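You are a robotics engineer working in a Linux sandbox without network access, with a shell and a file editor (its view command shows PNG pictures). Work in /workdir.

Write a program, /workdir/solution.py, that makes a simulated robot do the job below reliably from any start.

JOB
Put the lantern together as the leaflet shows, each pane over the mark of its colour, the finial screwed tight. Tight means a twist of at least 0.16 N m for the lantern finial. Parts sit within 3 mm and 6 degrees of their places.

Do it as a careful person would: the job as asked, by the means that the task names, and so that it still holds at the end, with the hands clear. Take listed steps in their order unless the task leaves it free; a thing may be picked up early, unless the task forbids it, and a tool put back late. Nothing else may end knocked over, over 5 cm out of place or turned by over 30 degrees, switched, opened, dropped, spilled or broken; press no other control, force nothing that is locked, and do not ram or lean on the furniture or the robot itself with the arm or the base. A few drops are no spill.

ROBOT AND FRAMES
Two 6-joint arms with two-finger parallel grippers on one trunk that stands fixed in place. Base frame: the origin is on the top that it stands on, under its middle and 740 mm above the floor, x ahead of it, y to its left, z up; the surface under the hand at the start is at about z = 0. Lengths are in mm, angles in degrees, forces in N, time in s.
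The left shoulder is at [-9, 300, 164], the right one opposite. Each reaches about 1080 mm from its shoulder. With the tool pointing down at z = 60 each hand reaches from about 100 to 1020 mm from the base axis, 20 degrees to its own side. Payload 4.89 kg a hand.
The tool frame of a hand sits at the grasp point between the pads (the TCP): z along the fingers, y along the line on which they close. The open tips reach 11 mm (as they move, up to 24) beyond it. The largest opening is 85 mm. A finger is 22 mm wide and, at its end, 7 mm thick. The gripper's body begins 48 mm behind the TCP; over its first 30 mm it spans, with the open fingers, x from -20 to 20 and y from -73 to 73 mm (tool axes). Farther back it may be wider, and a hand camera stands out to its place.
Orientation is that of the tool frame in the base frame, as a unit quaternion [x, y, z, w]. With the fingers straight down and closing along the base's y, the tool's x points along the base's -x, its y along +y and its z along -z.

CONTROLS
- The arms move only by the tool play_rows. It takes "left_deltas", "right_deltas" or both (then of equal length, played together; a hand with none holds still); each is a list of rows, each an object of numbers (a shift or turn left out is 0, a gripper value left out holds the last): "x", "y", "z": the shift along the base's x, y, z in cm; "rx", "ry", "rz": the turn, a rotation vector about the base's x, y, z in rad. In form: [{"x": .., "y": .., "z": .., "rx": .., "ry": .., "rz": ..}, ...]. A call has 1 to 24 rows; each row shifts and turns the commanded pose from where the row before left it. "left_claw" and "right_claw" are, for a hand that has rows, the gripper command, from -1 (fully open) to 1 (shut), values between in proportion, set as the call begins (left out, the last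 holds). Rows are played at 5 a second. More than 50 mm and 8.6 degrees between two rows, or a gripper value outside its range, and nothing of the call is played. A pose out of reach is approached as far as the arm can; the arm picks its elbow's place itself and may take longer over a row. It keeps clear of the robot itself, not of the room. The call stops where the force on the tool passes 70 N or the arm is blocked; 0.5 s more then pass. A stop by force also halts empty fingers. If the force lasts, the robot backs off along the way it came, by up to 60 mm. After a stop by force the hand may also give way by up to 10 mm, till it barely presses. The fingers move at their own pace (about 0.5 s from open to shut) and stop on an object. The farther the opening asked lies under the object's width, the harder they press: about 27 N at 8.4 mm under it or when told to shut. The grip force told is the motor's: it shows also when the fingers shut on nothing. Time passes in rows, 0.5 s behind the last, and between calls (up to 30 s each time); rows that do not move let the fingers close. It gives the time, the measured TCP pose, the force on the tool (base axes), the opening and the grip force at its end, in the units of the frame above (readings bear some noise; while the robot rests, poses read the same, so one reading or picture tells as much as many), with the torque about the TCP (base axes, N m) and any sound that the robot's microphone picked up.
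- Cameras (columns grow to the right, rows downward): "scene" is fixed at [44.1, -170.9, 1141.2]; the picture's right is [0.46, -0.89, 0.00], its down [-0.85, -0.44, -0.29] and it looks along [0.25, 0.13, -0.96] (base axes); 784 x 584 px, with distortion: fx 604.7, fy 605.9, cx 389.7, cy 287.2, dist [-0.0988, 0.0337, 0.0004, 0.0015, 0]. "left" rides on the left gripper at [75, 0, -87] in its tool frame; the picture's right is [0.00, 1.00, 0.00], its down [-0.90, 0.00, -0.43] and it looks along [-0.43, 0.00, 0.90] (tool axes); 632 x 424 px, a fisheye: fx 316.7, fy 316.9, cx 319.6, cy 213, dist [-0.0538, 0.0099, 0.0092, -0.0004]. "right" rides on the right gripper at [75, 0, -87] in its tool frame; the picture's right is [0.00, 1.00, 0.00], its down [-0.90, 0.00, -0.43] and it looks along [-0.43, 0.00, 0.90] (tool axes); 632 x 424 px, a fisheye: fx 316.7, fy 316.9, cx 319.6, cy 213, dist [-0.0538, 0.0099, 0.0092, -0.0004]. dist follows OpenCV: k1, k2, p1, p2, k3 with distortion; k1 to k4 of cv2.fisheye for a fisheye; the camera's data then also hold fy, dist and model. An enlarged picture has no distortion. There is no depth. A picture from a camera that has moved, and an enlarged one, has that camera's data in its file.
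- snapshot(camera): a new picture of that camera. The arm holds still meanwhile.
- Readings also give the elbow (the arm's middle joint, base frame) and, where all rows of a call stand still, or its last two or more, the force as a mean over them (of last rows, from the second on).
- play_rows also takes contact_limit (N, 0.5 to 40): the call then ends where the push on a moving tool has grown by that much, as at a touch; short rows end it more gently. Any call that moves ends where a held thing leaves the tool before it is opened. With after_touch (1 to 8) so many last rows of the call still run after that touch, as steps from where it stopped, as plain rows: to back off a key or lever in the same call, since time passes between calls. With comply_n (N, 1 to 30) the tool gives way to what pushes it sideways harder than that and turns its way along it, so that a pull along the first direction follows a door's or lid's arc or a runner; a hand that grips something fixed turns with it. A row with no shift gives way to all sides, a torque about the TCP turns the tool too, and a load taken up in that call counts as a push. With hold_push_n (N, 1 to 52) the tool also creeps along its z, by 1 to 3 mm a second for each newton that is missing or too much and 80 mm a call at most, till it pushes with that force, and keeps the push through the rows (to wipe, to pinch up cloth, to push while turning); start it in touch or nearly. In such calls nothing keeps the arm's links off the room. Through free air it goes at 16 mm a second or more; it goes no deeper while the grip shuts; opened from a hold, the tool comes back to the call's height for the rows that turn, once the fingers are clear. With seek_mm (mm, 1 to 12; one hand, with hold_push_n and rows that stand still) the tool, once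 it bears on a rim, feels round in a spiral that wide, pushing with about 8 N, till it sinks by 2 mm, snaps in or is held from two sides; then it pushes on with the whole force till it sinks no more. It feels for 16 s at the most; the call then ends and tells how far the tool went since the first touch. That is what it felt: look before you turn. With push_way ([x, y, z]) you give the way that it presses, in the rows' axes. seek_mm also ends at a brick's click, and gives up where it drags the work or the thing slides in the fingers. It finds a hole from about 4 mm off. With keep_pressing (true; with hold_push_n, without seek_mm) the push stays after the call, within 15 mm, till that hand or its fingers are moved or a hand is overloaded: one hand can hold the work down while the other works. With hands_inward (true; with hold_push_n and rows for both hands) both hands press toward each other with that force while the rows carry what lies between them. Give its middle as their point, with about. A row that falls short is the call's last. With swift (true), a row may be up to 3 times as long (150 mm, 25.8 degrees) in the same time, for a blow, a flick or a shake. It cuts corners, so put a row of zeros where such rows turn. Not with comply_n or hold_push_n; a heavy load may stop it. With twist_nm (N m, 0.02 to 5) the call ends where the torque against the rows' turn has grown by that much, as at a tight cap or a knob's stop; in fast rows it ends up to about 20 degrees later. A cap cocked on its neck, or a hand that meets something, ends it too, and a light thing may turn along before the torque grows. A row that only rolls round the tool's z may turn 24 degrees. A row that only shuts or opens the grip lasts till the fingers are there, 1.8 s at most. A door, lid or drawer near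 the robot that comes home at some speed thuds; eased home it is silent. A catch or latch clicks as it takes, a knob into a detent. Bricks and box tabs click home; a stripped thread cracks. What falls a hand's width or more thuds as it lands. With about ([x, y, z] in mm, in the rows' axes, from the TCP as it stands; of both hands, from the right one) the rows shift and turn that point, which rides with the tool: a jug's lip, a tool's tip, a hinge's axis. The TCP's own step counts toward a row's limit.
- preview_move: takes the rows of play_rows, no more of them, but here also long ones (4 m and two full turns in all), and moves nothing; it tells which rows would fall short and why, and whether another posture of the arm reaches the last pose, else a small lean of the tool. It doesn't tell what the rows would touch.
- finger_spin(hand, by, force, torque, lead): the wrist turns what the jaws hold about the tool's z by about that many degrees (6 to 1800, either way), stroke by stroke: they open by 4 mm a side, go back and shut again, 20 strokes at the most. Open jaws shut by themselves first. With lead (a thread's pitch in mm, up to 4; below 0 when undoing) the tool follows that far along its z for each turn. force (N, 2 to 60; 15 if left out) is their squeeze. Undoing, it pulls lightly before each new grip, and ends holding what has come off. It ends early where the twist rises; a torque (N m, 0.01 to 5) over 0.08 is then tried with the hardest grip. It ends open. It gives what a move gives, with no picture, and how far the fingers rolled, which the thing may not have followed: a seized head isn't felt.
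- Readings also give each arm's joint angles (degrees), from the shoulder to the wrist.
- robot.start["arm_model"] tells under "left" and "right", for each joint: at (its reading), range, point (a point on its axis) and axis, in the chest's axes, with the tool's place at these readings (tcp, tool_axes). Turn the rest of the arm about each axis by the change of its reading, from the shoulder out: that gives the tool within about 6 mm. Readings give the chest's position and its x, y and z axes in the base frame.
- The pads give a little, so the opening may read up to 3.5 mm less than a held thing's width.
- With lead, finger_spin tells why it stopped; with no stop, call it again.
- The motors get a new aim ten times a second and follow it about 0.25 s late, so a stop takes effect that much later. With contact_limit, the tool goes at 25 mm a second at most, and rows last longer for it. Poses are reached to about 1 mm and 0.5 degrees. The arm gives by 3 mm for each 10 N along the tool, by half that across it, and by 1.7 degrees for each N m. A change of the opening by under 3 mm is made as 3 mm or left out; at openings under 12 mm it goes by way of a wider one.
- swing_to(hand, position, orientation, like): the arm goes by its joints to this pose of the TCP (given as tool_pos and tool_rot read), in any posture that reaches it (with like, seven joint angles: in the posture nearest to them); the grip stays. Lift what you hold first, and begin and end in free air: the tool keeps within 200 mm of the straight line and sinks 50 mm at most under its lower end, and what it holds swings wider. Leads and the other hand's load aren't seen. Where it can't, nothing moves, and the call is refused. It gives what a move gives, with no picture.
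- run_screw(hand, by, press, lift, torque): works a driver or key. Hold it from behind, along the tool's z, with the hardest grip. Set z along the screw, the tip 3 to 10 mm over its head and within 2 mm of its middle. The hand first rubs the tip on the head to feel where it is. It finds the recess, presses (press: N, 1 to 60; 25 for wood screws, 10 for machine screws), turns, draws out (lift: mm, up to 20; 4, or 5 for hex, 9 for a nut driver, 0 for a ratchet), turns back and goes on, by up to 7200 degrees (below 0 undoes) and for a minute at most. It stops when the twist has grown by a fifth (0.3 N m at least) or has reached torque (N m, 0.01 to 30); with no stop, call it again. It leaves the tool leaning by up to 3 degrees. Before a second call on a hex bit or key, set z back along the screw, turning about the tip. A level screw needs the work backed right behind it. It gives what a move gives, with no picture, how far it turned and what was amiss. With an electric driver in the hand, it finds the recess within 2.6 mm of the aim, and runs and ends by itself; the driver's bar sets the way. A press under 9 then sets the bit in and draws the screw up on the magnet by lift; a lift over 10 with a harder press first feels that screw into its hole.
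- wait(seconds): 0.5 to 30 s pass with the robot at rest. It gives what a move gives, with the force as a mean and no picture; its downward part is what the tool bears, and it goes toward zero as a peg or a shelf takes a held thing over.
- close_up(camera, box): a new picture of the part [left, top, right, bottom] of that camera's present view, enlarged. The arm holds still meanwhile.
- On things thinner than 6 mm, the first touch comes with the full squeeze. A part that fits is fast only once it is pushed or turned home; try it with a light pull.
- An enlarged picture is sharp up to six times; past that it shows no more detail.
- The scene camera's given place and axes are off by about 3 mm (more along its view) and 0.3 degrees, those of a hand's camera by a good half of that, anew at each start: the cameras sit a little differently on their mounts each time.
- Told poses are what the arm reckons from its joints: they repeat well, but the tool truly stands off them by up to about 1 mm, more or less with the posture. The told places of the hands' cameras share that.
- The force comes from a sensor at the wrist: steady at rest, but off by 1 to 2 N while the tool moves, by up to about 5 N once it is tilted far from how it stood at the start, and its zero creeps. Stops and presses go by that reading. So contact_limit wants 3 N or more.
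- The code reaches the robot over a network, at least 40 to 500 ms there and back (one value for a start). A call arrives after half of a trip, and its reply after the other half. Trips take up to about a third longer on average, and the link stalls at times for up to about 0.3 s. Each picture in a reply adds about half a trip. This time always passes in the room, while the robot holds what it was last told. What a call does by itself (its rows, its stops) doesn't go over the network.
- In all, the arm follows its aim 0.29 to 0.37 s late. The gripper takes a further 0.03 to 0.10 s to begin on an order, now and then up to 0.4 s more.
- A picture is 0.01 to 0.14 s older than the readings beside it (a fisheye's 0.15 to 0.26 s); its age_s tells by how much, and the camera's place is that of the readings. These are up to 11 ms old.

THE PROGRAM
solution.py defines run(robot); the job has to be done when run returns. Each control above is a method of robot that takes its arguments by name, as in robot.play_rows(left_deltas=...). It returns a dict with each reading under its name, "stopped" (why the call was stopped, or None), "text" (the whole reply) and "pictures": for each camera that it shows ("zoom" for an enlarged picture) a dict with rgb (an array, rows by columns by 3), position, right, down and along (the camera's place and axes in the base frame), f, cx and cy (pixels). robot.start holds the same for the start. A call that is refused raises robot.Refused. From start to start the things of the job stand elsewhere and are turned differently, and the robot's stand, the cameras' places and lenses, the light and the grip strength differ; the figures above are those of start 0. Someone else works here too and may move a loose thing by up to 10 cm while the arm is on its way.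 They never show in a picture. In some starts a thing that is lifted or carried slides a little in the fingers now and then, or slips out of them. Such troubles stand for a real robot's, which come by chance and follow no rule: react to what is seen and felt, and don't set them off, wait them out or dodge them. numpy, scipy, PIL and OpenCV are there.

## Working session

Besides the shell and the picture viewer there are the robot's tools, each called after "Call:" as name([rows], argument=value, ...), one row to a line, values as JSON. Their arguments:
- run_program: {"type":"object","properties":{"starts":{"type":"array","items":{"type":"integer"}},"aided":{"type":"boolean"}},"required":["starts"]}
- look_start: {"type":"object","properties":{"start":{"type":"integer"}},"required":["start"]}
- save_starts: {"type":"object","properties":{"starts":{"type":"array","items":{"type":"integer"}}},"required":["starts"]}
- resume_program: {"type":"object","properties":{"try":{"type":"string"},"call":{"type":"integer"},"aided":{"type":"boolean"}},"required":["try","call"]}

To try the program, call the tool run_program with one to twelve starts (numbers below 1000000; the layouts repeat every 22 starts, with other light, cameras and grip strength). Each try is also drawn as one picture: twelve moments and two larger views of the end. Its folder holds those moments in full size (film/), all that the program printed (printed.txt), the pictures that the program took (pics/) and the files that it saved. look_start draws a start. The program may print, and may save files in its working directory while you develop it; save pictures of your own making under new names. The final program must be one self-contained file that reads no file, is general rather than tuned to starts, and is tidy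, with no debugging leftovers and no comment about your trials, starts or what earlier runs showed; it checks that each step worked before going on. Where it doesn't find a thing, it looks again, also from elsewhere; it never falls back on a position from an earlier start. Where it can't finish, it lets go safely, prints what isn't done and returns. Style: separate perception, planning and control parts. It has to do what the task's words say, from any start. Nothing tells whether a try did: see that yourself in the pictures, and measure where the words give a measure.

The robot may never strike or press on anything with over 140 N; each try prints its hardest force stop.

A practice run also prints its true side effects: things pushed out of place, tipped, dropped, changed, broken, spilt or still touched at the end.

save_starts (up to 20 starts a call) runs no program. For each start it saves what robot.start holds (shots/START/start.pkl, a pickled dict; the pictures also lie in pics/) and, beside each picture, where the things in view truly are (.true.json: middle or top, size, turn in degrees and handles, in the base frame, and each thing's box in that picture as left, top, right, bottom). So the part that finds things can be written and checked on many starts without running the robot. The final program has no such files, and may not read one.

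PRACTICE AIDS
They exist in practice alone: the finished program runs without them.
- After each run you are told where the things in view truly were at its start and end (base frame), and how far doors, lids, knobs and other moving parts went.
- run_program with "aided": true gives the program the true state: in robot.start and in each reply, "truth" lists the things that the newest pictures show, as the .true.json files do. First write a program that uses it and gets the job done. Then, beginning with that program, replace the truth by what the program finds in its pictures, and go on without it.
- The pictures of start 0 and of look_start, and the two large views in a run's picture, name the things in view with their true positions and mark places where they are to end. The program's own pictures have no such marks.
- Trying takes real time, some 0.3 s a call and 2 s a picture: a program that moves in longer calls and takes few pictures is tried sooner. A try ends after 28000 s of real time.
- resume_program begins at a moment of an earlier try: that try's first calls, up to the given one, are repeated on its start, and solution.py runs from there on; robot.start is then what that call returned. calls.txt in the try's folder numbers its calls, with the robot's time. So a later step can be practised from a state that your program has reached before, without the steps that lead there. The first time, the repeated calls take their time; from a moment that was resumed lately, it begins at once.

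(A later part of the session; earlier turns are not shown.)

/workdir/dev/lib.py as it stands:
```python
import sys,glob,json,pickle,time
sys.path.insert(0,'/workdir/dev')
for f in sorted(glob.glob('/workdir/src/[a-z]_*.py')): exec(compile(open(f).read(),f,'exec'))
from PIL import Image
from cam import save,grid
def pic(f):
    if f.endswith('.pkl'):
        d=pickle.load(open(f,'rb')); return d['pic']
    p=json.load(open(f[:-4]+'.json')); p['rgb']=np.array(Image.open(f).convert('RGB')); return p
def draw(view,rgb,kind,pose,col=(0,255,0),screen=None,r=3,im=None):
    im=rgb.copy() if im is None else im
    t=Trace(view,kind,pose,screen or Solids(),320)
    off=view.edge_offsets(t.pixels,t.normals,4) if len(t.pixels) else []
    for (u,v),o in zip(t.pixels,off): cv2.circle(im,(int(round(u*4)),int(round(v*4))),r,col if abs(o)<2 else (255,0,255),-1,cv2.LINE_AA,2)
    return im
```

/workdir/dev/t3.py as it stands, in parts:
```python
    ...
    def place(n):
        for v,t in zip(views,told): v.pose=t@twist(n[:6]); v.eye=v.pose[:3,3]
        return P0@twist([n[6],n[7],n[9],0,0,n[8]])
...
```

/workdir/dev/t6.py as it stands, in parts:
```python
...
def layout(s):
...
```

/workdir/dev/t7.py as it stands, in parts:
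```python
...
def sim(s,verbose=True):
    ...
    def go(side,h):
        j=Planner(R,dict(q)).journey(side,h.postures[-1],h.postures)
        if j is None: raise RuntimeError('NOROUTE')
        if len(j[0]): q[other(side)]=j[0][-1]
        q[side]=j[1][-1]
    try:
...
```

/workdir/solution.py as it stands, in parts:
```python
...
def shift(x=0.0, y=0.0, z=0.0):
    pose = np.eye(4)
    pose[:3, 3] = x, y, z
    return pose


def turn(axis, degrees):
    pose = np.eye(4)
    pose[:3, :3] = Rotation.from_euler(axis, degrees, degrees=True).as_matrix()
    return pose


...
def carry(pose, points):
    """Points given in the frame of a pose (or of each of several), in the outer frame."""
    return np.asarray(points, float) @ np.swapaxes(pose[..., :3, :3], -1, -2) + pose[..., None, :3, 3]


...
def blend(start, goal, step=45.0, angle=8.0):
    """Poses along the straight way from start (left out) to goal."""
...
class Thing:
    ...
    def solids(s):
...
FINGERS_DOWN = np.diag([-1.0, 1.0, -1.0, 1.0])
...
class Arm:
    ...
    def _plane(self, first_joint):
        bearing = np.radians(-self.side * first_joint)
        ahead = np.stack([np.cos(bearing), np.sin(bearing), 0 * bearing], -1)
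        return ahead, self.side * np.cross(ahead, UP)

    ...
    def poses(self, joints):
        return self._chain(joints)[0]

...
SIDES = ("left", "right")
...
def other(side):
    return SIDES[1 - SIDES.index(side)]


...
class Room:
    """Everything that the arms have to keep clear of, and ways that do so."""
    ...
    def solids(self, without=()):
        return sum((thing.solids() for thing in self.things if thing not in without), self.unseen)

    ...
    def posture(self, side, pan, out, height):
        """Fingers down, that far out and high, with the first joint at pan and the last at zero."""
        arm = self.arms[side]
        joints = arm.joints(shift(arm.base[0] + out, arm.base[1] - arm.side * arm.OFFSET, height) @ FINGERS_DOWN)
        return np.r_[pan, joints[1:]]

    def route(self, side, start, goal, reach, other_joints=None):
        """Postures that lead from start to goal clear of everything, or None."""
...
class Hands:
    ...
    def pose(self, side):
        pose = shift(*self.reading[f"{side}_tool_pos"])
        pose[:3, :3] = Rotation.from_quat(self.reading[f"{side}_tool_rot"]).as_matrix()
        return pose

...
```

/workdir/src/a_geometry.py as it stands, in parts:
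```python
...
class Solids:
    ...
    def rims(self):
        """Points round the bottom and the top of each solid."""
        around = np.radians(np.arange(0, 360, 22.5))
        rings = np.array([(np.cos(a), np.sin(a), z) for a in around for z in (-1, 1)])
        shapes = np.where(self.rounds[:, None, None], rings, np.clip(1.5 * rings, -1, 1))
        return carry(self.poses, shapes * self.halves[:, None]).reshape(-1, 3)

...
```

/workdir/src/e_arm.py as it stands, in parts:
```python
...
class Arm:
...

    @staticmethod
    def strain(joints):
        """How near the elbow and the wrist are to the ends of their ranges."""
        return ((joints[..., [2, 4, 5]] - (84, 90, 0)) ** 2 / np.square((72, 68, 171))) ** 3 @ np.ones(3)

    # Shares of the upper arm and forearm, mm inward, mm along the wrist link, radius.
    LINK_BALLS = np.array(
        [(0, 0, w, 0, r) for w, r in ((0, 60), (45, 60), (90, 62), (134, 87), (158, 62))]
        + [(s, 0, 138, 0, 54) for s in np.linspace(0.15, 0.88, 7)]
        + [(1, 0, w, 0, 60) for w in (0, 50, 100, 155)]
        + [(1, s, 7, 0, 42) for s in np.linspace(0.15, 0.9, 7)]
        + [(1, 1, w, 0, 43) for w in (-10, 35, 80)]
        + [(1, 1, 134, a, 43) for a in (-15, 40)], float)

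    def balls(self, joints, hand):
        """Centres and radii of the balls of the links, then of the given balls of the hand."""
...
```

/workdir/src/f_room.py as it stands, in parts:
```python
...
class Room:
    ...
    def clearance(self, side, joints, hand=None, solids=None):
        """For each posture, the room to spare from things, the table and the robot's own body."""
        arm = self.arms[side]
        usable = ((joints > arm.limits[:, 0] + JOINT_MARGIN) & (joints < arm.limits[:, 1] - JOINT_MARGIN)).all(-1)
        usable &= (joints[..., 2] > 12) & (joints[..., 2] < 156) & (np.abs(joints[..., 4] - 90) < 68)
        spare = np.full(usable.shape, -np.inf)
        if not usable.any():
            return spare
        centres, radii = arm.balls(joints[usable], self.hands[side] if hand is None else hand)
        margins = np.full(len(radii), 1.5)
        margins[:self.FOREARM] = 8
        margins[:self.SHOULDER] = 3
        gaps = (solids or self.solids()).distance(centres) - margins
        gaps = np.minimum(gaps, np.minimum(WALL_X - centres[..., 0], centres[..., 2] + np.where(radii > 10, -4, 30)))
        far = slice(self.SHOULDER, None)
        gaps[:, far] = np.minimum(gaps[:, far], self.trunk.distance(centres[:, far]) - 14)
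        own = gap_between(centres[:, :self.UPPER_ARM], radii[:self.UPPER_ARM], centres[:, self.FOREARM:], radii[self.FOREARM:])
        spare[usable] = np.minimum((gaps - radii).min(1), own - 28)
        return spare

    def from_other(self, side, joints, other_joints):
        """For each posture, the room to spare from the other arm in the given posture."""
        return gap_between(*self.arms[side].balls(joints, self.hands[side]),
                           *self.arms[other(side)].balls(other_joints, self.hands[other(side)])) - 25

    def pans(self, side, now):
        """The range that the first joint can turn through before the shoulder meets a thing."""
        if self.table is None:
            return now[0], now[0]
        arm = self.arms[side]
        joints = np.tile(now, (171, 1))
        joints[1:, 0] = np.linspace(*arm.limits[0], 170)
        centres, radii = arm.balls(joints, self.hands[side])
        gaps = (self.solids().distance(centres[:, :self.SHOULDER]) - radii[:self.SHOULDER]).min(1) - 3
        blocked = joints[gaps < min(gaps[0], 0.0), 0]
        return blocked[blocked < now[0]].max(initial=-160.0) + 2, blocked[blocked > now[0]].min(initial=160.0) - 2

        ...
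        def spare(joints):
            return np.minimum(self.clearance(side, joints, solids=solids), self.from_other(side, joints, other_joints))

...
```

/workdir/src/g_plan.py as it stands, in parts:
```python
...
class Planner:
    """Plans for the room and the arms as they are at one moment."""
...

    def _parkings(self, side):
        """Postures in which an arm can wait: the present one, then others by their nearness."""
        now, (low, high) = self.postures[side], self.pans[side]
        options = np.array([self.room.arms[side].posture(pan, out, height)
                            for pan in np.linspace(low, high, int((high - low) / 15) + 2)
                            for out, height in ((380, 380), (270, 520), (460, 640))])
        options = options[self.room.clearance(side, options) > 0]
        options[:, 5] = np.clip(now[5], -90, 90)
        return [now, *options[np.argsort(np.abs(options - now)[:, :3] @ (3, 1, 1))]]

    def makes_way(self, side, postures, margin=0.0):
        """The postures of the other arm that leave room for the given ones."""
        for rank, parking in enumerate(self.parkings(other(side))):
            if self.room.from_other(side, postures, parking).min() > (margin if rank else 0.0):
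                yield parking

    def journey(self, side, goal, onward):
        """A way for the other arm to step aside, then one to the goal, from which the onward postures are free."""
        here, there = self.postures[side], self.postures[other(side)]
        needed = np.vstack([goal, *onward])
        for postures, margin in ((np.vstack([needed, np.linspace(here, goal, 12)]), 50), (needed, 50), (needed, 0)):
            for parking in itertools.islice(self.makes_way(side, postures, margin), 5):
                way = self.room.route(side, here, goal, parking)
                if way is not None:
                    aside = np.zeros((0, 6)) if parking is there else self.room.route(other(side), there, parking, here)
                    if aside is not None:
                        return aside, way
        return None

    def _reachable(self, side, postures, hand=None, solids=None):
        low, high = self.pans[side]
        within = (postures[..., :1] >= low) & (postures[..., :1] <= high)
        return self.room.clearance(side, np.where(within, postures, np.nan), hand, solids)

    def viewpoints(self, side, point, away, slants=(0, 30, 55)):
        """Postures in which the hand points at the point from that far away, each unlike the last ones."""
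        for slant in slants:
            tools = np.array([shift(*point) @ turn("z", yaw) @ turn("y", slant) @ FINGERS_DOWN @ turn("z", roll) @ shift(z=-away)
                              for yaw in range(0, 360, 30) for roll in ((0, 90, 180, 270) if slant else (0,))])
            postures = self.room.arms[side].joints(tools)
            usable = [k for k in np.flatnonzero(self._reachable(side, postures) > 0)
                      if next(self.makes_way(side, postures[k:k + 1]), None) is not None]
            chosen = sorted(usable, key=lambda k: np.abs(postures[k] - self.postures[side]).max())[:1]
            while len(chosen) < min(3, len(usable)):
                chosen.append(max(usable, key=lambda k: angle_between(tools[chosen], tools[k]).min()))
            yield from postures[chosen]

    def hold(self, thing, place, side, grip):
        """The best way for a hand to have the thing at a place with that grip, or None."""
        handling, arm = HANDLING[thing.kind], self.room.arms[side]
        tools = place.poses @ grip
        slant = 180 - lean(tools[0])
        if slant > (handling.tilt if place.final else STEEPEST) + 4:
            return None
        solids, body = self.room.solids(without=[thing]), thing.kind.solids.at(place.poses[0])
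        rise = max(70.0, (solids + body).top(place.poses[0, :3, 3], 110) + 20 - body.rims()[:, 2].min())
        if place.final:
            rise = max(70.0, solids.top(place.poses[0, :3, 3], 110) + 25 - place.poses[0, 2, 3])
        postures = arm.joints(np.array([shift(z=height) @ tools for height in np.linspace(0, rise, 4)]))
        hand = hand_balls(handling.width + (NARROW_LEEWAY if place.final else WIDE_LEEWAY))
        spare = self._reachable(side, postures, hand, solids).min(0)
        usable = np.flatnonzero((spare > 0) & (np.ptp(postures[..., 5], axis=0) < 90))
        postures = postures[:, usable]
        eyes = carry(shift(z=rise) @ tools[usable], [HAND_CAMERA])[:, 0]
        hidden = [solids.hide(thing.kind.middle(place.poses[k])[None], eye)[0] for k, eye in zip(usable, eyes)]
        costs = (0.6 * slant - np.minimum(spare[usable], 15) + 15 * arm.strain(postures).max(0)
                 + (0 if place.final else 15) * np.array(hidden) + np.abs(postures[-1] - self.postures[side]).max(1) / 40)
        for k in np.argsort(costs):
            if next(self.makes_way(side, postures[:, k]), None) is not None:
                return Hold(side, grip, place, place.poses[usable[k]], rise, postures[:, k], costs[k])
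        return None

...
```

```bash
cd /workdir && for r in 008_start45 008_start51 008_start60 009_start45 009_start49 007_start3; do echo "== $r"; head -c 1200 runs/$r/printed.txt; done; tail -30 runs/009_start45/solution.py; python3 - <<'E'
exec(open('/workdir/dev/t6.py').read().split("if __name__")[0])
for s in range(22):
    T=layout(s); out=[]
    for b in ((60,420),(60,-420)):
        d=sorted((round(np.linalg.norm(t.solids().rims()[t.solids().rims()[:,2]>100][:,:2]-b,axis=1).min()),t.kind.name[-4:],round(np.degrees(np.arctan2(t.pose[1,3]-b[1],t.pose[0,3]-b[0])))) for t in T if t.kind in (ROOF,FRAME) or 'pane' in t.kind.name)
        out.append([x for x in d if x[0]<225])
    print(s,out)
E
```

```text
== 008_start45
stopped stopped in row 10 (right hand): the arm was blocked (upper arm on something outside); the commanded pose is now the measured one
== 008_start51
Traceback (most recent call last):
  File "solution.py", line 453, in run
    tr=robot.start['truth']; lf=[t for t in tr if t['name']=='leaflet'][0]['centre']
                                ~~~~~~~~~~~~~~~~~~~~~~~~~~~~~~~~~~~~~~~^^^
IndexError: list index out of range
== 008_start60
== 009_start45
0 0.0 None [([189.0, -437.0, 58.0], -8.0, 0), ([196.0, -390.0, 58.0], -8.0, 0), ([202.0, -342.0, 58.0], -8.0, 0), ([208.0, -295.0, 58.0], -8.0, 0)]
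-32 -32.0 None [([190.0, -437.0, 58.0], -8.0, 0), ([196.0, -390.0, 58.0], -8.0, 0), ([203.0, -342.0, 57.0], -8.0, 0), ([210.0, -297.0, 58.0], -7.0, 3)]
== 009_start49
0 0.0 None []
== 007_start3
None
None
    def move(self, side, goal, step=45.0, opening=None, **options):
        return self.follow(side, blend(self.pose(side), goal, step), opening, **options)

    def grip(self, side, opening, rows=3):
        self.play(side, [{}] * rows, opening)
        return self.opening(side)

import pickle
from PIL import Image
def run(robot):
    H=Hands(robot); R=Room(robot.start)
    def go(side,q):
        w=R.route(side,H.joints(side),q,Reach(),H.joints(other(side)))
        if w is None: print('no route',side,q.round()); return False
        s=H.follow(side,R.arms[side].poses(w))
        if s: print('stopped',s)
    go('right',R.posture('right',H.joints('right')[0],450,450))
    go('right',R.posture('right',0,450,450))
    go('left',R.posture('left',H.joints('left')[0],400,450))
    go('left',R.arms['left'].joints(shift(330,-20,330)@turn('z',-125)@turn('y',-35)@FINGERS_DOWN))
    prev=None
    for a in range(0,-62,-2):
        s=H.follow('right',R.arms['right'].poses(R.posture('right',a,450,450)[None]))
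        o=robot.snapshot(camera='left') if a in (0,) else robot.wait(seconds=0.5)
        P=sorted([(t['centre'],t['yaw'],t['tilt']) for t in o['truth'] if t['name']=='lantern pane' and t['centre'][1]<-200])
        if P!=prev or s: print(a,H.joints('right')[0],s,P)
        if (prev and P!=prev) or s:
            o=robot.close_up(camera='left',box=[230,100,410,280]); Image.fromarray(o['pictures']['zoom']['rgb']).save('side.png'); pickle.dump(o['pictures']['zoom'],open('side.pkl','wb'))
            break
        prev=P
0 [[(217, 'roof', -55)], [(181, 'pane', 10), (186, 'pane', 24), (201, 'pane', 36)]]
1 [[(214, 'roof', -13)], [(110, 'pane', -8), (120, 'pane', 12), (145, 'pane', 29), (179, 'pane', 40)]]
2 [[], [(190, 'pane', 1), (192, 'pane', -12), (199, 'pane', 14), (206, 'pane', -24)]]
3 [[], [(174, 'pane', 53), (204, 'pane', 64)]]
4 [[], []]
5 [[(149, 'pane', -17), (162, 'pane', -32), (187, 'pane', -45), (219, 'pane', -55)], []]
6 [[], []]
7 [[(120, 'pane', -25), (121, 'pane', -6), (138, 'pane', -43), (138, 'pane', 12)], []]
8 [[], [(208, 'pane', 19)]]
9 [[], [(195, 'pane', 7), (210, 'pane', 19)]]
10 [[(192, 'rame', -53), (196, 'pane', -5), (197, 'pane', 8), (206, 'pane', -17), (209, 'pane', 20)], []]
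11 [[(172, 'pane', -61), (220, 'pane', -65)], [(204, 'pane', 33)]]
12 [[(211, 'roof', -12)], [(197, 'pane', 29), (210, 'pane', 17)]]
13 [[], []]
14 [[(212, 'pane', -45)], [(164, 'pane', 42), (210, 'pane', 48)]]
15 [[(188, 'roof', -4)], [(149, 'pane', 11), (163, 'pane', 26), (188, 'pane', 38), (221, 'pane', 48)]]
16 [[(159, 'roof', -20)], []]
17 [[], [(215, 'pane', 47)]]
18 [[], [(208, 'pane', 18), (221, 'pane', 29)]]
19 [[], []]
20 [[(153, 'pane', 0), (172, 'pane', -14), (200, 'pane', -25)], []]
21 [[(166, 'roof', 0)], [(215, 'pane', 6)]]
```

```bash
cd /workdir && cat > src/h_control.py <<'E'


# ============================================================================ control

class Setback(Exception):
    """A step that did not go as planned and is worth another attempt."""


class Stuck(Exception):
    """A step that cannot be carried out as things stand."""


class Hands:
    """The robot's controls, in poses instead of rows."""

    def __init__(self, robot):
        self.robot = robot
        self.reading = robot.start

    def pose(self, side):
        pose = shift(*self.reading[f"{side}_tool_pos"])
        pose[:3, :3] = Rotation.from_quat(self.reading[f"{side}_tool_rot"]).as_matrix()
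        return pose

    def joints(self, side):
        return np.delete(np.array(self.reading[f"{side}_joint angles"], float), 2)

    def opening(self, side):
        return float(self.reading[f"{side}_width"])

    def _play(self, side, rows, opening=None, **options):
        if opening is not None:
            options[f"{side}_claw"] = float(np.clip(1 - opening / 42.5, -1, 1))
        self.reading = self.robot.play_rows(**{f"{side}_deltas": rows}, **options)
        return self.reading["stopped"]

    def follow(self, side, poses, opening=None, **options):
        """Takes the tool through the poses and tells why it was stopped, if it was."""
        for batch in np.array_split(poses, (len(poses) + 19) // 20):
            now = self.pose(side)
            batch = np.concatenate([now[None], blend(now, batch[0], 48.0, 8.4), batch[1:]])
            shifts = np.diff(batch[:, :3, 3], axis=0) / 10
            turns = Rotation.from_matrix(batch[1:, :3, :3] @ np.swapaxes(batch[:-1, :3, :3], 1, 2)).as_rotvec()
            rows = [dict(zip(("x", "y", "z", "rx", "ry", "rz"), map(float, row))) for row in np.hstack([shifts, turns])]
            if stopped := self._play(side, (rows + [{}, {}])[:24], opening, **options):
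                return stopped
        return None

    def move(self, side, goal, step=20.0, **options):
        return self.follow(side, blend(self.pose(side), goal, step), **options)

    def grip(self, side, opening):
        self._play(side, [{}] * 4, opening)
        return self.opening(side)

    def spin(self, side, degrees, torque):
        """Screws what is between the fingers in, or out; tells whether the torque was reached."""
        self.reading = self.robot.finger_spin(hand=side, by=degrees, force=15, torque=torque,
                                              lead=float(np.sign(degrees)) * THREAD_PITCH)
        return "torque asked" in (self.reading["stopped"] or "")
E
cat > dev/exp6.py <<'E'

def run(robot):
    H=Hands(robot); R=Room(robot.start)
    def go(side,q):
        w=R.route(side,H.joints(side),q,H.joints(other(side)))
        if w is None: print('no route',side,q.round()); return False
        s=H.follow(side,R.arms[side].poses(w))
        if s: print('stopped',s)
    for side in SIDES:
        q=R.arms[side].posture(H.joints(side)[0],400,450); q[3]-=25; q[5]=q[0]; go(side,q)
    tr=[t for s in SIDES for t in robot.snapshot(camera=s)['truth'] if t['name']=='lantern pane']
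    d,side=min((np.hypot(t['centre'][0]-60,t['centre'][1]-R.arms[s].base[1]),s) for t in tr for s in SIDES)
    A=R.arms[side]; o=other(side)
    go(side,A.posture(0,450,480))
    go(o,R.arms[o].joints(shift(330,A.side*20,400)@turn('z',A.side*125)@turn('y',-35)@FINGERS_DOWN))
    def panes(r): return np.array(sorted([[*t['centre'],t['yaw'],t['tilt']] for t in r['truth'] if t['name']=='lantern pane' and np.hypot(t['centre'][0]-60,t['centre'][1]-A.base[1])<260],key=lambda p:p[1]))
    ref=panes(robot.snapshot(camera=o))
    corners=np.array([carry(shift(*p[:3])@turn('z',p[3]),[(x,0,0)])[0] for p in ref for x in (-20,20)])-A.base
    for out,h in ((400,480),(620,330),(250,600)):
        go(side,A.posture(0,out,h))
        for a in range(-24,-112,-3):
            q=A.posture(a,out,h); s=H.follow(side,A.poses(np.linspace(H.joints(side),q,2 if a<-24 else 10)[1:]))
            now=panes(H.reading)
            if s or now.shape!=ref.shape or abs(now-ref).max()>1.1:
                ah,inw=A._plane(np.array(a*1.0))
                print(side,'touch lift',q[1].round(),'pan',a,(s or '')[:80],'corners ahead,axial',[(round(c@ah),round(c@inw)) for c in corners if abs(c@ah)<80]); return
        print(side,'free at lift',q[1].round(),'nearest',np.hypot(*corners[:,:2].T).min().round())
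        go(side,A.posture(0,out,h))
E
cat > build.sh <<'E'
#!/bin/bash
cd /workdir && cat src/[a-z]_*.py "$@" > solution.py && python3 -c "import ast;ast.parse(open('solution.py').read())"
E
chmod +x build.sh; ./build.sh dev/exp6.py
```

```text
(no output)
```

Call:
run_program(starts=[2,8,9,11,12], aided=true)

```text
start 2: the program ran to its end; ended at 55 s after 29 calls; force stops 0; side effects: ln pane1 is still touched; picture: runs/021_start2/film.png
truly, at the start (base frame, mm): lantern frame middle [286.0, -203.0, 58.0], turned -144.0 degrees; lantern pane middle [270.0, -415.0, 58.0], turned -2.0 degrees; lantern pane middle [351.0, -3.0, 58.0], turned 14.0 degrees; lantern roof middle [186.0, 151.0, 61.0], turned 0.0 degrees; lantern pane middle [363.0, -50.0, 58.0], turned 14.0 degrees; lantern pane middle [272.0, -367.0, 58.0], turned -2.0 degrees; lantern candle middle [196.0, -604.0, 36.0], turned 70.0 degrees; lantern pane middle [339.0, 43.0, 58.0], turned 14.0 degrees; lantern pane middle [268.0, -463.0, 58.0], turned -2.0 degrees; lantern pane middle [327.0, 90.0, 58.0], turned 14.0 degrees; candle cup middle [364.0, -516.0, 15.0], turned 56.0 degrees; lantern dome middle [387.0, -745.0, 17.0], turned -25.0 degrees; lantern pane middle [266.0, -511.0, 58.0], turned -2.0 degrees; lantern finial middle [371.0, -599.0, 13.0], turned -151.0 degrees; leaflet middle [531.0, -102.0, 133.0], turned -86.0 degrees; pane holder middle [345.0, 20.0, 14.0], turned -76.0 degrees
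truly, at the end (base frame, mm): lantern frame middle [286.0, -203.0, 58.0], turned -144.0 degrees; lantern pane middle [270.0, -417.0, 58.0], turned -2.0 degrees; lantern pane middle [351.0, -3.0, 58.0], turned 14.0 degrees; lantern roof middle [186.0, 151.0, 61.0], turned 0.0 degrees; lantern pane middle [363.0, -50.0, 58.0], turned 14.0 degrees; lantern pane middle [272.0, -367.0, 58.0], turned -2.0 degrees; lantern candle middle [196.0, -604.0, 36.0], turned 70.0 degrees; lantern pane middle [339.0, 43.0, 58.0], turned 14.0 degrees; lantern pane middle [268.0, -463.0, 58.0], turned -2.0 degrees; lantern pane middle [327.0, 90.0, 58.0], turned 14.0 degrees; candle cup middle [364.0, -516.0, 15.0], turned 56.0 degrees; lantern dome middle [387.0, -745.0, 17.0], turned -25.0 degrees; lantern pane middle [266.0, -511.0, 58.0], turned -2.0 degrees; lantern finial middle [371.0, -599.0, 13.0], turned -151.0 degrees; leaflet middle [531.0, -102.0, 133.0], turned -86.0 degrees; pane holder middle [345.0, 20.0, 14.0], turned -76.0 degrees
right touch lift -9.0 pan -81  corners ahead,axial [(71, 179), (79, 218), (24, 189), (32, 228), (-23, 198), (-15, 237)]

start 8: the program ran to its end; ended at 194 s after 105 calls; force stops 0; side effects: none; picture: runs/021_start8/film.png
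truly, at the start (base frame, mm): lantern frame middle [280.0, -78.0, 58.0], turned 82.0 degrees; lantern pane middle [275.0, -251.0, 58.0], turned 0.0 degrees; lantern pane middle [267.0, 178.0, 58.0], turned -15.0 degrees; lantern roof middle [423.0, 419.0, 61.0], turned -126.0 degrees; lantern pane middle [254.0, 132.0, 58.0], turned -15.0 degrees; lantern pane middle [275.0, -203.0, 58.0], turned 0.0 degrees; lantern candle middle [385.0, -209.0, 36.0], turned 134.0 degrees; lantern pane middle [279.0, 225.0, 58.0], turned -15.0 degrees; lantern pane middle [275.0, -299.0, 58.0], turned 0.0 degrees; lantern pane middle [291.0, 271.0, 58.0], turned -15.0 degrees; candle cup middle [129.0, -306.0, 15.0], turned 25.0 degrees; lantern dome middle [479.0, -443.0, 17.0], turned -113.0 degrees; lantern pane middle [275.0, -347.0, 58.0], turned 0.0 degrees; lantern finial middle [309.0, -515.0, 13.0], turned 100.0 degrees; leaflet middle [610.0, 26.0, 133.0], turned -99.0 degrees; pane holder middle [273.0, 201.0, 14.0], turned -105.0 degrees
truly, at the end (base frame, mm): lantern frame middle [280.0, -78.0, 58.0], turned 82.0 degrees; lantern pane middle [275.0, -251.0, 58.0], turned 0.0 degrees; lantern pane middle [267.0, 178.0, 58.0], turned -15.0 degrees; lantern roof middle [423.0, 419.0, 61.0], turned -126.0 degrees; lantern pane middle [254.0, 132.0, 58.0], turned -15.0 degrees; lantern pane middle [275.0, -203.0, 58.0], turned 0.0 degrees; lantern candle middle [385.0, -209.0, 36.0], turned 134.0 degrees; lantern pane middle [279.0, 225.0, 58.0], turned -15.0 degrees; lantern pane middle [275.0, -299.0, 58.0], turned 0.0 degrees; lantern pane middle [291.0, 271.0, 58.0], turned -15.0 degrees; candle cup middle [129.0, -306.0, 15.0], turned 25.0 degrees; lantern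 dome middle [479.0, -443.0, 17.0], turned -113.0 degrees; lantern pane middle [275.0, -347.0, 58.0], turned 0.0 degrees; lantern finial middle [309.0, -515.0, 13.0], turned 100.0 degrees; leaflet middle [610.0, 26.0, 133.0], turned -99.0 degrees; pane holder middle [273.0, 201.0, 14.0], turned -105.0 degrees
right free at lift -9.0 nearest 208.0
no route right [ 0. 18. 72. 90. 90.  0.]
right free at lift 18.0 nearest 208.0
no route right [ 0. 18. 72. 90. 90.  0.]
right free at lift -18.0 nearest 208.0

start 9: the program ran to its end; ended at 183 s after 105 calls; force stops 0; side effects: none; picture: runs/021_start9/film.png
truly, at the start (base frame, mm): lantern frame middle [343.0, -117.0, 58.0], turned -8.0 degrees; lantern pane middle [280.0, -299.0, 58.0], turned -4.0 degrees; lantern pane middle [332.0, 78.0, 58.0], turned 12.0 degrees; lantern roof middle [350.0, 364.0, 61.0], turned -94.0 degrees; lantern pane middle [342.0, 31.0, 58.0], turned 12.0 degrees; lantern pane middle [283.0, -251.0, 58.0], turned -4.0 degrees; lantern candle middle [455.0, -266.0, 36.0], turned 150.0 degrees; lantern pane middle [322.0, 125.0, 58.0], turned 12.0 degrees; lantern pane middle [277.0, -347.0, 58.0], turned -4.0 degrees; lantern pane middle [312.0, 172.0, 58.0], turned 12.0 degrees; candle cup middle [368.0, -331.0, 15.0], turned -6.0 degrees; lantern dome middle [183.0, -211.0, 17.0], turned -103.0 degrees; lantern pane middle [274.0, -395.0, 58.0], turned -4.0 degrees; lantern finial middle [300.0, -448.0, 13.0], turned 88.0 degrees; leaflet middle [639.0, -108.0, 133.0], turned -97.0 degrees; pane holder middle [327.0, 101.0, 14.0], turned -78.0 degrees
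truly, at the end (base frame, mm): lantern frame middle [343.0, -117.0, 58.0], turned -8.0 degrees; lantern pane middle [280.0, -299.0, 58.0], turned -4.0 degrees; lantern pane middle [332.0, 78.0, 58.0], turned 12.0 degrees; lantern roof middle [350.0, 364.0, 61.0], turned -94.0 degrees; lantern pane middle [342.0, 31.0, 58.0], turned 12.0 degrees; lantern pane middle [283.0, -251.0, 58.0], turned -4.0 degrees; lantern candle middle [455.0, -266.0, 36.0], turned 150.0 degrees; lantern pane middle [322.0, 125.0, 58.0], turned 12.0 degrees; lantern pane middle [277.0, -347.0, 58.0], turned -4.0 degrees; lantern pane middle [312.0, 172.0, 58.0], turned 12.0 degrees; candle cup middle [368.0, -331.0, 15.0], turned -6.0 degrees; lantern dome middle [183.0, -211.0, 17.0], turned -103.0 degrees; lantern pane middle [274.0, -395.0, 58.0], turned -4.0 degrees; lantern finial middle [300.0, -448.0, 13.0], turned 88.0 degrees; pane holder middle [327.0, 101.0, 14.0], turned -78.0 degrees; leaflet middle [639.0, -108.0, 133.0], turned -97.0 degrees
right free at lift -9.0 nearest 196.0
no route right [ 0. 18. 72. 90. 90.  0.]
right free at lift 18.0 nearest 196.0
no route right [ 0. 18. 72. 90. 90.  0.]
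right free at lift -18.0 nearest 196.0

start 11: the program ran to its end; ended at 23 s after 10 calls; force stops 0; side effects: none; picture: runs/021_start11/film.png
truly, at the start (base frame, mm): lantern frame middle [344.0, 3.0, 58.0], turned 99.0 degrees; lantern pane middle [249.0, -203.0, 58.0], turned -2.0 degrees; lantern pane middle [166.0, 169.0, 58.0], turned 12.0 degrees; lantern roof middle [301.0, 410.0, 61.0], turned -62.0 degrees; lantern pane middle [175.0, 122.0, 58.0], turned 12.0 degrees; lantern pane middle [251.0, -155.0, 58.0], turned -2.0 degrees; lantern candle middle [415.0, -198.0, 36.0], turned -141.0 degrees; lantern pane middle [156.0, 216.0, 58.0], turned 12.0 degrees; lantern pane middle [247.0, -251.0, 58.0], turned -2.0 degrees; lantern pane middle [146.0, 263.0, 58.0], turned 12.0 degrees; candle cup middle [66.0, -254.0, 15.0], turned -52.0 degrees; lantern dome middle [450.0, -387.0, 17.0], turned 103.0 degrees; lantern pane middle [245.0, -299.0, 58.0], turned -2.0 degrees; lantern finial middle [343.0, -281.0, 13.0], turned 17.0 degrees; leaflet middle [579.0, 17.0, 133.0], turned -89.0 degrees; pane holder middle [161.0, 192.0, 14.0], turned -78.0 degrees
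truly, at the end (base frame, mm): lantern frame middle [344.0, 3.0, 58.0], turned 99.0 degrees; lantern pane middle [249.0, -203.0, 58.0], turned -2.0 degrees; lantern pane middle [166.0, 169.0, 58.0], turned 12.0 degrees; lantern roof middle [301.0, 410.0, 61.0], turned -62.0 degrees; lantern pane middle [175.0, 122.0, 58.0], turned 12.0 degrees; lantern pane middle [251.0, -155.0, 58.0], turned -2.0 degrees; lantern candle middle [415.0, -198.0, 36.0], turned -141.0 degrees; lantern pane middle [156.0, 216.0, 58.0], turned 12.0 degrees; lantern pane middle [247.0, -251.0, 58.0], turned -2.0 degrees; lantern pane middle [147.0, 258.0, 57.0], turned 12.0 degrees; candle cup middle [66.0, -254.0, 15.0], turned -52.0 degrees; lantern dome middle [450.0, -387.0, 17.0], turned 103.0 degrees; lantern pane middle [245.0, -299.0, 58.0], turned -2.0 degrees; lantern finial middle [343.0, -281.0, 13.0], turned 17.0 degrees; leaflet middle [579.0, 17.0, 133.0], turned -89.0 degrees
left touch lift -9.0 pan -24 stopped in row 4 (left hand): the arm was blocked (upper arm on something outsid corners ahead,axial [(-15, 221), (24, 230), (-5, 174), (34, 183)]

start 12: the program ran to its end; ended at 179 s after 105 calls; force stops 0; side effects: none; picture: runs/021_start12/film.png
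truly, at the start (base frame, mm): lantern frame middle [235.0, -156.0, 58.0], turned 13.0 degrees; lantern pane middle [279.0, -352.0, 58.0], turned 37.0 degrees; lantern pane middle [136.0, 53.0, 58.0], turned 20.0 degrees; lantern roof middle [270.0, 374.0, 61.0], turned -117.0 degrees; lantern pane middle [152.0, 8.0, 58.0], turned 20.0 degrees; lantern pane middle [250.0, -314.0, 58.0], turned 37.0 degrees; lantern candle middle [75.0, -671.0, 36.0], turned 6.0 degrees; lantern pane middle [119.0, 98.0, 58.0], turned 20.0 degrees; lantern pane middle [308.0, -391.0, 58.0], turned 37.0 degrees; lantern pane middle [103.0, 143.0, 58.0], turned 20.0 degrees; candle cup middle [496.0, -605.0, 15.0], turned -154.0 degrees; lantern dome middle [412.0, -527.0, 17.0], turned -66.0 degrees; lantern pane middle [337.0, -429.0, 58.0], turned 37.0 degrees; lantern finial middle [144.0, -582.0, 13.0], turned -28.0 degrees; leaflet middle [509.0, -173.0, 133.0], turned -84.0 degrees; pane holder middle [293.0, -371.0, 14.0], turned -53.0 degrees
truly, at the end (base frame, mm): lantern frame middle [235.0, -156.0, 58.0], turned 13.0 degrees; lantern pane middle [279.0, -352.0, 58.0], turned 37.0 degrees; lantern pane middle [136.0, 53.0, 58.0], turned 20.0 degrees; lantern roof middle [270.0, 374.0, 61.0], turned -117.0 degrees; lantern pane middle [152.0, 8.0, 58.0], turned 20.0 degrees; lantern pane middle [250.0, -314.0, 58.0], turned 37.0 degrees; lantern candle middle [75.0, -671.0, 36.0], turned 6.0 degrees; lantern pane middle [119.0, 98.0, 58.0], turned 20.0 degrees; lantern pane middle [308.0, -391.0, 58.0], turned 37.0 degrees; lantern pane middle [103.0, 143.0, 58.0], turned 20.0 degrees; candle cup middle [496.0, -605.0, 15.0], turned -154.0 degrees; lantern dome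 middle [412.0, -527.0, 17.0], turned -66.0 degrees; lantern pane middle [337.0, -429.0, 58.0], turned 37.0 degrees; lantern finial middle [144.0, -582.0, 13.0], turned -28.0 degrees; leaflet middle [509.0, -173.0, 133.0], turned -84.0 degrees; pane holder middle [127.0, 76.0, 14.0], turned -70.0 degrees
right free at lift -9.0 nearest 198.0
no route right [ 0. 18. 72. 90. 90.  0.]
right free at lift 18.0 nearest 198.0
no route right [ 0. 18. 72. 90. 90.  0.]
right free at lift -18.0 nearest 198.0
```

```bash
cd /workdir
python3 - <<'E'
p='/workdir/src/e_arm.py'; s=open(p).read()
s=s.replace("(134, 87)","(134, 86)"); open(p,'w').write(s)
p='/workdir/src/f_room.py'; s=open(p).read()
s=s.replace("margins[:self.SHOULDER] = 3","margins[:self.SHOULDER] = 0").replace("radii[:self.SHOULDER]).min(1) - 3","radii[:self.SHOULDER]).min(1)")
open(p,'w').write(s)
p='/workdir/src/g_plan.py'; s=open(p).read()
s=s.replace('''        costs = (0.6 * slant - np.minimum(spare[usable], 15) + 15 * arm.strain(postures).max(0)
                 + (0 if place.final else 15) * np.array(hidden) + np.abs(postures[-1] - self.postures[side]).max(1) / 40)
''','''        across = max(0.0, -arm.side * tools[0, 1, 3])
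        costs = (0.6 * slant + across / 30 - np.minimum(spare[usable], 15) + 15 * arm.strain(postures).max(0)
                 + (0 if place.final else 15) * np.array(hidden) + np.abs(postures[-1] - self.postures[side]).max(1) / 60)
''')
open(p,'w').write(s)
s=open('/workdir/dev/t7.py').read()
s=s.replace("if j is None: raise RuntimeError('NOROUTE')","""if j is None:
            P=Planner(R,dict(q)); g=h.postures[-1]; parks=list(P.makes_way(side,h.postures))
            raise RuntimeError(f'NOROUTE {side} here {q[side].round()} there {q[other(side)].round()} goal {g.round()} clr {R.clearance(side,np.array([q[side],g])).round(1)} parks {len(parks)} '+str([(p[:3].round().tolist(),R.route(side,q[side],g,p) is not None,R.route(other(side),q[other(side)],p,q[side]) is not None) for p in parks[:4]]))""")
open('/workdir/dev/t7.py','w').write(s)
E
cat > dev/par.sh <<'E'
#!/bin/bash
# par.sh script args... : splits args over two processes
export OMP_NUM_THREADS=1 OPENBLAS_NUM_THREADS=1; f=$1; shift; n=$((($#+1)/2))
python3 $f "${@:1:$n}" > /tmp/a.txt 2>&1 & python3 $f "${@:$((n+1))}" > /tmp/b.txt 2>&1; wait; cat /tmp/a.txt /tmp/b.txt
E
chmod +x dev/par.sh; dev/par.sh dev/t7.py $(seq 0 21)
```

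```text
0: pans [(-158, 158), (-53, 158)] cup:L can:R30 red:L red:L yel:L yel:L gre:R gre:L blu:R blu:L roo:R dom:R fin:RR40R  30s
1: pans [(-158, 158), (-29, 158)] cup:L can:L red:R red:L yel:L yel:L gre:L gre:R40L blu:R blu:L15 roo:R dom:R45R fin:R40R  28s
2: pans [(-158, 158), (-79, 158)] cup:R can:R15 red:R red:R15 yel:R yel:L NOROUTE left here [ 57. -23.  81.  58.  90.   0.] there [ 14. -22. 102.  80.  90. -67.] goal [65. 47. 40. 87. 90. 63.] clr [11.2 16.7] parks 21 [([-6.0, -15.0, 98.0], False, True), ([-6.0, -23.0, 81.0], False, True), ([39.0, -23.0, 81.0], False, True), ([54.0, -23.0, 81.0], False, True)] 8s
3: pans [(-158, 158), (-15, 158)] cup:L[12,-1] can:L red:L red:L yel:R yel:L gre:L gre:L blu:L blu:L roo:L dom:L fin:R50R  19s
4: pans [(-158, 158), (-158, 158)] cup:R15R can:L red:R red:R yel:R yel:L gre:L gre:R blu:R blu:R roo:R dom:R fin:R50R  24s
5: pans [(-31, 158), (-158, 158)] cup:R can:L red:L red:R yel:R yel:R gre:R gre:R blu:R blu:R roo:L dom:L fin:R50L  21s
6: pans [(-158, 158), (-158, 158)] cup:L can:L red:L red:L yel:L yel:L gre:L gre:L blu:L blu:L roo:L dom:L fin:R40L  22s
7: pans [(-15, 158), (-158, 158)] cup:R can:L red:L red:R yel:L yel:L30L gre:L gre:R15 NOROUTE right here [ 86. -23.  81.  58.  90. -28.] there [ 37. -20. 123. 102.  90.  41.] goal [ 67.  51.  35.  84.  75. -98.] clr [11.2 17.7] parks 20 [([39.0, -23.0, 81.0], False, True), ([54.0, -23.0, 81.0], False, True), ([69.0, -23.0, 81.0], False, True), ([39.0, 16.0, 21.0], False, True)] 12s
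8: pans [(-158, 158), (-158, 158)] cup:L15L can:R red:R red:L yel:R yel:L gre:L gre:L blu:L blu:L roo:L dom:R fin:R20R45R  37s
9: pans [(-158, 158), (-158, 158)] cup:L can:R red:R red:L yel:R yel:R gre:R gre:L blu:R blu:L roo:L dom:L fin:R20L50R NOROUTE right here [ 57. -23.  81.  58.  90. -25.] there [ 70.  16. 113. 100. 119. 138.] goal [ 58.   7. 122. 129.  90.  -2.] clr [11.2  9.2] parks 62 [([72.0, -15.0, 98.0], False, False), ([72.0, -23.0, 81.0], True, False), ([72.0, 17.0, 21.0], True, False), ([57.0, -23.0, 81.0], True, False)] 39s
10: pans [(-21, 158), (-158, 158)] cup:R can:R red:L red:R NOROUTE right here [ 86. -23.  81.  58.  90.   9.] there [ 25. -27. 126. 100.  90.  80.] goal [65. 45. 44. 89. 90. 65.] clr [11.2 16.1] parks 20 [([39.0, -23.0, 81.0], False, True), ([54.0, -23.0, 81.0], False, True), ([-6.0, -15.0, 98.0], False, True), ([68.0, -23.0, 81.0], False, True)] 7s
11: pans [(-3, 158), (-158, 158)] cup:L can:R red:L red:R yel:R yel:R gre:L gre:R blu:R blu:L roo:L dom:R fin:R45R  24s
12: pans [(-158, 158), (-158, 158)] cup:R can:R red:R red:R yel:R yel:L gre:R gre:R blu:R blu:R roo:R dom:R fin:R50R  21s
13: pans [(-158, 158), (-158, 158)] cup:L NOROUTE left here [-44. -10.  84.  74.  90.   0.] there [ 41. -10.  84.  74.  90.   0.] goal [ 71.  42.  68. 110.  90. -21.] clr [ 9.5 11.9] parks 25 [([43.0, -23.0, 81.0], False, True), ([57.0, -23.0, 81.0], False, True), ([43.0, 17.0, 21.0], False, True), ([72.0, -23.0, 81.0], False, True)] 5s
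14: pans [(-158, 158), (-21, 158)] cup:L can:L red:L red:L yel:R yel:R gre:R gre:L blu:L blu:L roo:L dom:R fin:R40L  20s
15: pans [(-67, 158), (-37, 158)] cup:R30R can:R red:R red:L yel:L yel:L gre:L gre:L blu:R blu:L roo:R NOROUTE right here [ 59. -23.  81.  58.  90. -49.] there [ 51.   7.  99. 106.  90. -55.] goal [68. 56. 25. 81. 90.  9.] clr [11.2 18.7] parks 20 [([45.0, -23.0, 81.0], False, True), ([59.0, -23.0, 81.0], False, True), ([45.0, 17.0, 21.0], False, True), ([31.0, -23.0, 81.0], False, True)] 17s
16: pans [(-39, 158), (-158, 158)] cup:L can:L red:L red:R yel:R yel:L gre:L gre:L blu:L blu:L roo:R dom:R fin:R50R  20s
17: pans [(-158, 158), (-158, 158)] cup:L can:L red:L red:L yel:L yel:L gre:L gre:L blu:L blu:L roo:L dom:R fin:R50R  21s
18: pans [(-158, 158), (-158, 158)] cup:R can:L[10,-7] red:L red:R yel:R yel:R gre:L gre:L blu:L blu:L roo:L dom:R15 fin:R40R  20s
19: pans [(-158, 158), (-158, 158)] cup:L can:L red:L red:L yel:L yel:L gre:L gre:L blu:L blu:L roo:L dom:L fin:R50L  21s
20: pans [(-55, 158), (-158, 158)] cup:L can:L red:R red:R yel:R yel:R[10,0] gre:R gre:R blu:R blu:R roo:L dom:L fin:R40L  21s
21: pans [(-61, 158), (-158, 158)] cup:L can:R red:R red:R yel:R yel:L gre:L gre:L blu:L blu:L roo:R NOROUTE right here [ 57. -23.  81.  58.  90. -51.] there [ 59.  17.  87. 104.  90.  49.] goal [70. 58. 21. 79. 90. 11.] clr [11.2 19.3] parks 13 [([56.0, -23.0, 81.0], False, False), ([70.0, -23.0, 81.0], False, False), ([41.0, -23.0, 81.0], False, True), ([70.0, 16.0, 21.0], False, False)] 13s
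```

```bash
cd /workdir && python3 - <<'E'
p='/workdir/src/g_plan.py'; s=open(p).read()
a=s.index("    def _parkings"); b=s.index("    def _reachable")
s=s[:a]+'''    def _parkings(self, side):
        """Postures in which an arm can wait: the present one, then others from its own side inward."""
        now, (low, high) = self.postures[side], self.pans[side]
        low, high = min(max(low, -75), high), max(min(high, 75), low)
        options = np.array([self.room.arms[side].posture(pan, out, height)
                            for pan in np.linspace(low, high, int((high - low) / 15) + 2)
                            for out, height in ((380, 380), (270, 520), (460, 640), (180, 640))])
        options[:, 5] = np.clip(now[5], -90, 90)
        return [now, *options[self.room.clearance(side, options) > 0]]

    def other_can_yield(self, side, postures):
        return any(self.room.from_other(side, postures, parking).min() > 0 for parking in self.parkings(other(side)))

    def journey(self, side, goal, onward=()):
        """A way for the other arm to step aside, and one to the goal, from which the onward postures are free."""
        here, (there, *parkings) = self.postures[side], self.parkings(other(side))
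        needed, passed = np.vstack([goal, *onward]), np.linspace(here, goal, 12)

        def merit(parking):
            spare = [min(self.room.from_other(side, postures, parking).min(), 150) for postures in (needed, passed)]
            return sum(spare) - 0.2 * np.abs(parking - there).max()

        for parking in [there, *sorted(parkings, key=merit, reverse=True)[:10]]:
            if self.room.from_other(side, needed, parking).min() > 0:
                way = self.room.route(side, here, goal, parking)
                if way is not None:
                    aside = way[:0] if parking is there else self.room.route(other(side), there, parking, here)
                    if aside is not None:
                        return aside, way
        return None

'''+s[b:]
s=s.replace('''            usable = [k for k in np.flatnonzero(self._reachable(side, postures) > 0)
                      if next(self.makes_way(side, postures[k:k + 1]), None) is not None]
''','''            usable = [k for k in np.flatnonzero(self._reachable(side, postures) > 0) if self.other_can_yield(side, postures[[k]])]
''').replace("if next(self.makes_way(side, postures[:, k]), None) is not None:","if self.other_can_yield(side, postures[:, k]):")
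open(p,'w').write(s)
s=open('/workdir/dev/t7.py').read()
s=s.replace("parks=list(P.makes_way(side,h.postures))","parks=sorted(P.parkings(other(side)),key=lambda p:-R.from_other(side,h.postures,p).min())")
open('/workdir/dev/t7.py','w').write(s)
E
dev/par.sh dev/t7.py $(seq 0 21)
```

```text
0: pans [(-158, 158), (-53, 158)] cup:L can:R30 red:L red:L yel:L yel:L gre:L gre:L blu:R blu:L roo:R dom:R fin:RR40R  27s
1: pans [(-158, 158), (-29, 158)] cup:L can:R red:R red:L yel:L yel:L gre:L gre:R40L blu:R blu:L15 roo:R dom:R45R fin:R40R  27s
2: pans [(-158, 158), (-79, 158)] cup:R can:R15 red:R red:R15 yel:R yel:L gre:R gre:R blu:R blu:R15 roo:R dom:R fin:R40R  20s
3: pans [(-158, 158), (-15, 158)] cup:L[12,-1] can:L red:L red:L yel:R yel:L gre:L gre:L blu:L blu:L roo:L dom:L fin:R50R  21s
4: pans [(-158, 158), (-158, 158)] cup:R15R can:L red:R red:R yel:R yel:L gre:L gre:R blu:R blu:R roo:R dom:R fin:R50R  24s
5: pans [(-31, 158), (-158, 158)] cup:R can:L red:L red:R yel:R yel:R gre:R gre:R blu:R blu:R roo:L dom:L fin:R50L  21s
6: pans [(-158, 158), (-158, 158)] cup:L can:L red:L red:L yel:L yel:L gre:L gre:L blu:L blu:L roo:L dom:L fin:R40L  22s
7: pans [(-15, 158), (-158, 158)] cup:R can:L red:L red:R yel:L yel:L30L gre:L gre:R15 blu:L blu:R15 roo:L dom:L fin: NOPLAN 28s
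8: pans [(-158, 158), (-158, 158)] cup:L15L can:R red:R red:L yel:R yel:L gre:L gre:L blu:L blu:L roo:L dom:R fin:R20R45R  40s
9: pans [(-158, 158), (-158, 158)] cup:L can:R red:R red:L yel:L yel:R gre:R gre:L blu:R blu:L roo:L dom:L fin:R20L50R  32s
10: pans [(-21, 158), (-158, 158)] cup:R can:R red:L red:R yel:L yel: NOPLAN 7s
11: pans [(-3, 158), (-158, 158)] cup:L can:R red:L red:R yel:R yel:R gre:L gre:R blu:R blu:L roo:L dom:R fin:R45R  23s
12: pans [(-158, 158), (-158, 158)] cup:R can:R red:R red:R yel:R yel:L gre:R gre:R blu:R blu:R roo:R dom:R fin:R50R  21s
13: pans [(-158, 158), (-158, 158)] cup:L can:L red:L red:L yel:L yel:L gre:L gre:L blu:L blu:L roo:L dom:L fin:LL40L  30s
14: pans [(-158, 158), (-21, 158)] cup:L can:L red:L red:R yel:R yel:R gre:R gre:L blu:L blu:L roo:L dom:R fin:R40L  21s
15: pans [(-67, 158), (-37, 158)] cup:R30R can:R red:R red:L yel:L yel:L gre:L gre:L blu:R blu:L roo:R dom:R fin:RR40R  34s
16: pans [(-39, 158), (-158, 158)] cup:L can:L red:L red:R yel:R yel:L gre:L gre:L blu:L blu:L roo:R dom:R fin:R50R  20s
17: pans [(-158, 158), (-158, 158)] cup:L can:L red:L red:L yel:L yel:L gre:L gre:L blu:L blu:L roo:L dom:R fin:R50R  21s
18: pans [(-158, 158), (-158, 158)] cup:R can:L[10,-7] red:L red:R yel:R yel:R gre:L gre:L blu:L blu:L roo:L dom:R15 fin:R40R  21s
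19: pans [(-158, 158), (-158, 158)] cup:L can:L red:L red:L yel:L yel:L gre:L gre:L blu:L blu:L roo:L dom:L fin:R50L  22s
20: pans [(-55, 158), (-158, 158)] cup:L can:L red:R red:R yel:R yel:R[10,0] gre:R gre:R blu:R blu:R roo:L dom:L fin:R40L  23s
21: pans [(-61, 158), (-158, 158)] cup:L can:R red:R red:R yel:R yel:L gre:L gre:L blu:L blu:L roo:R dom:R fin:R50R  19s
```

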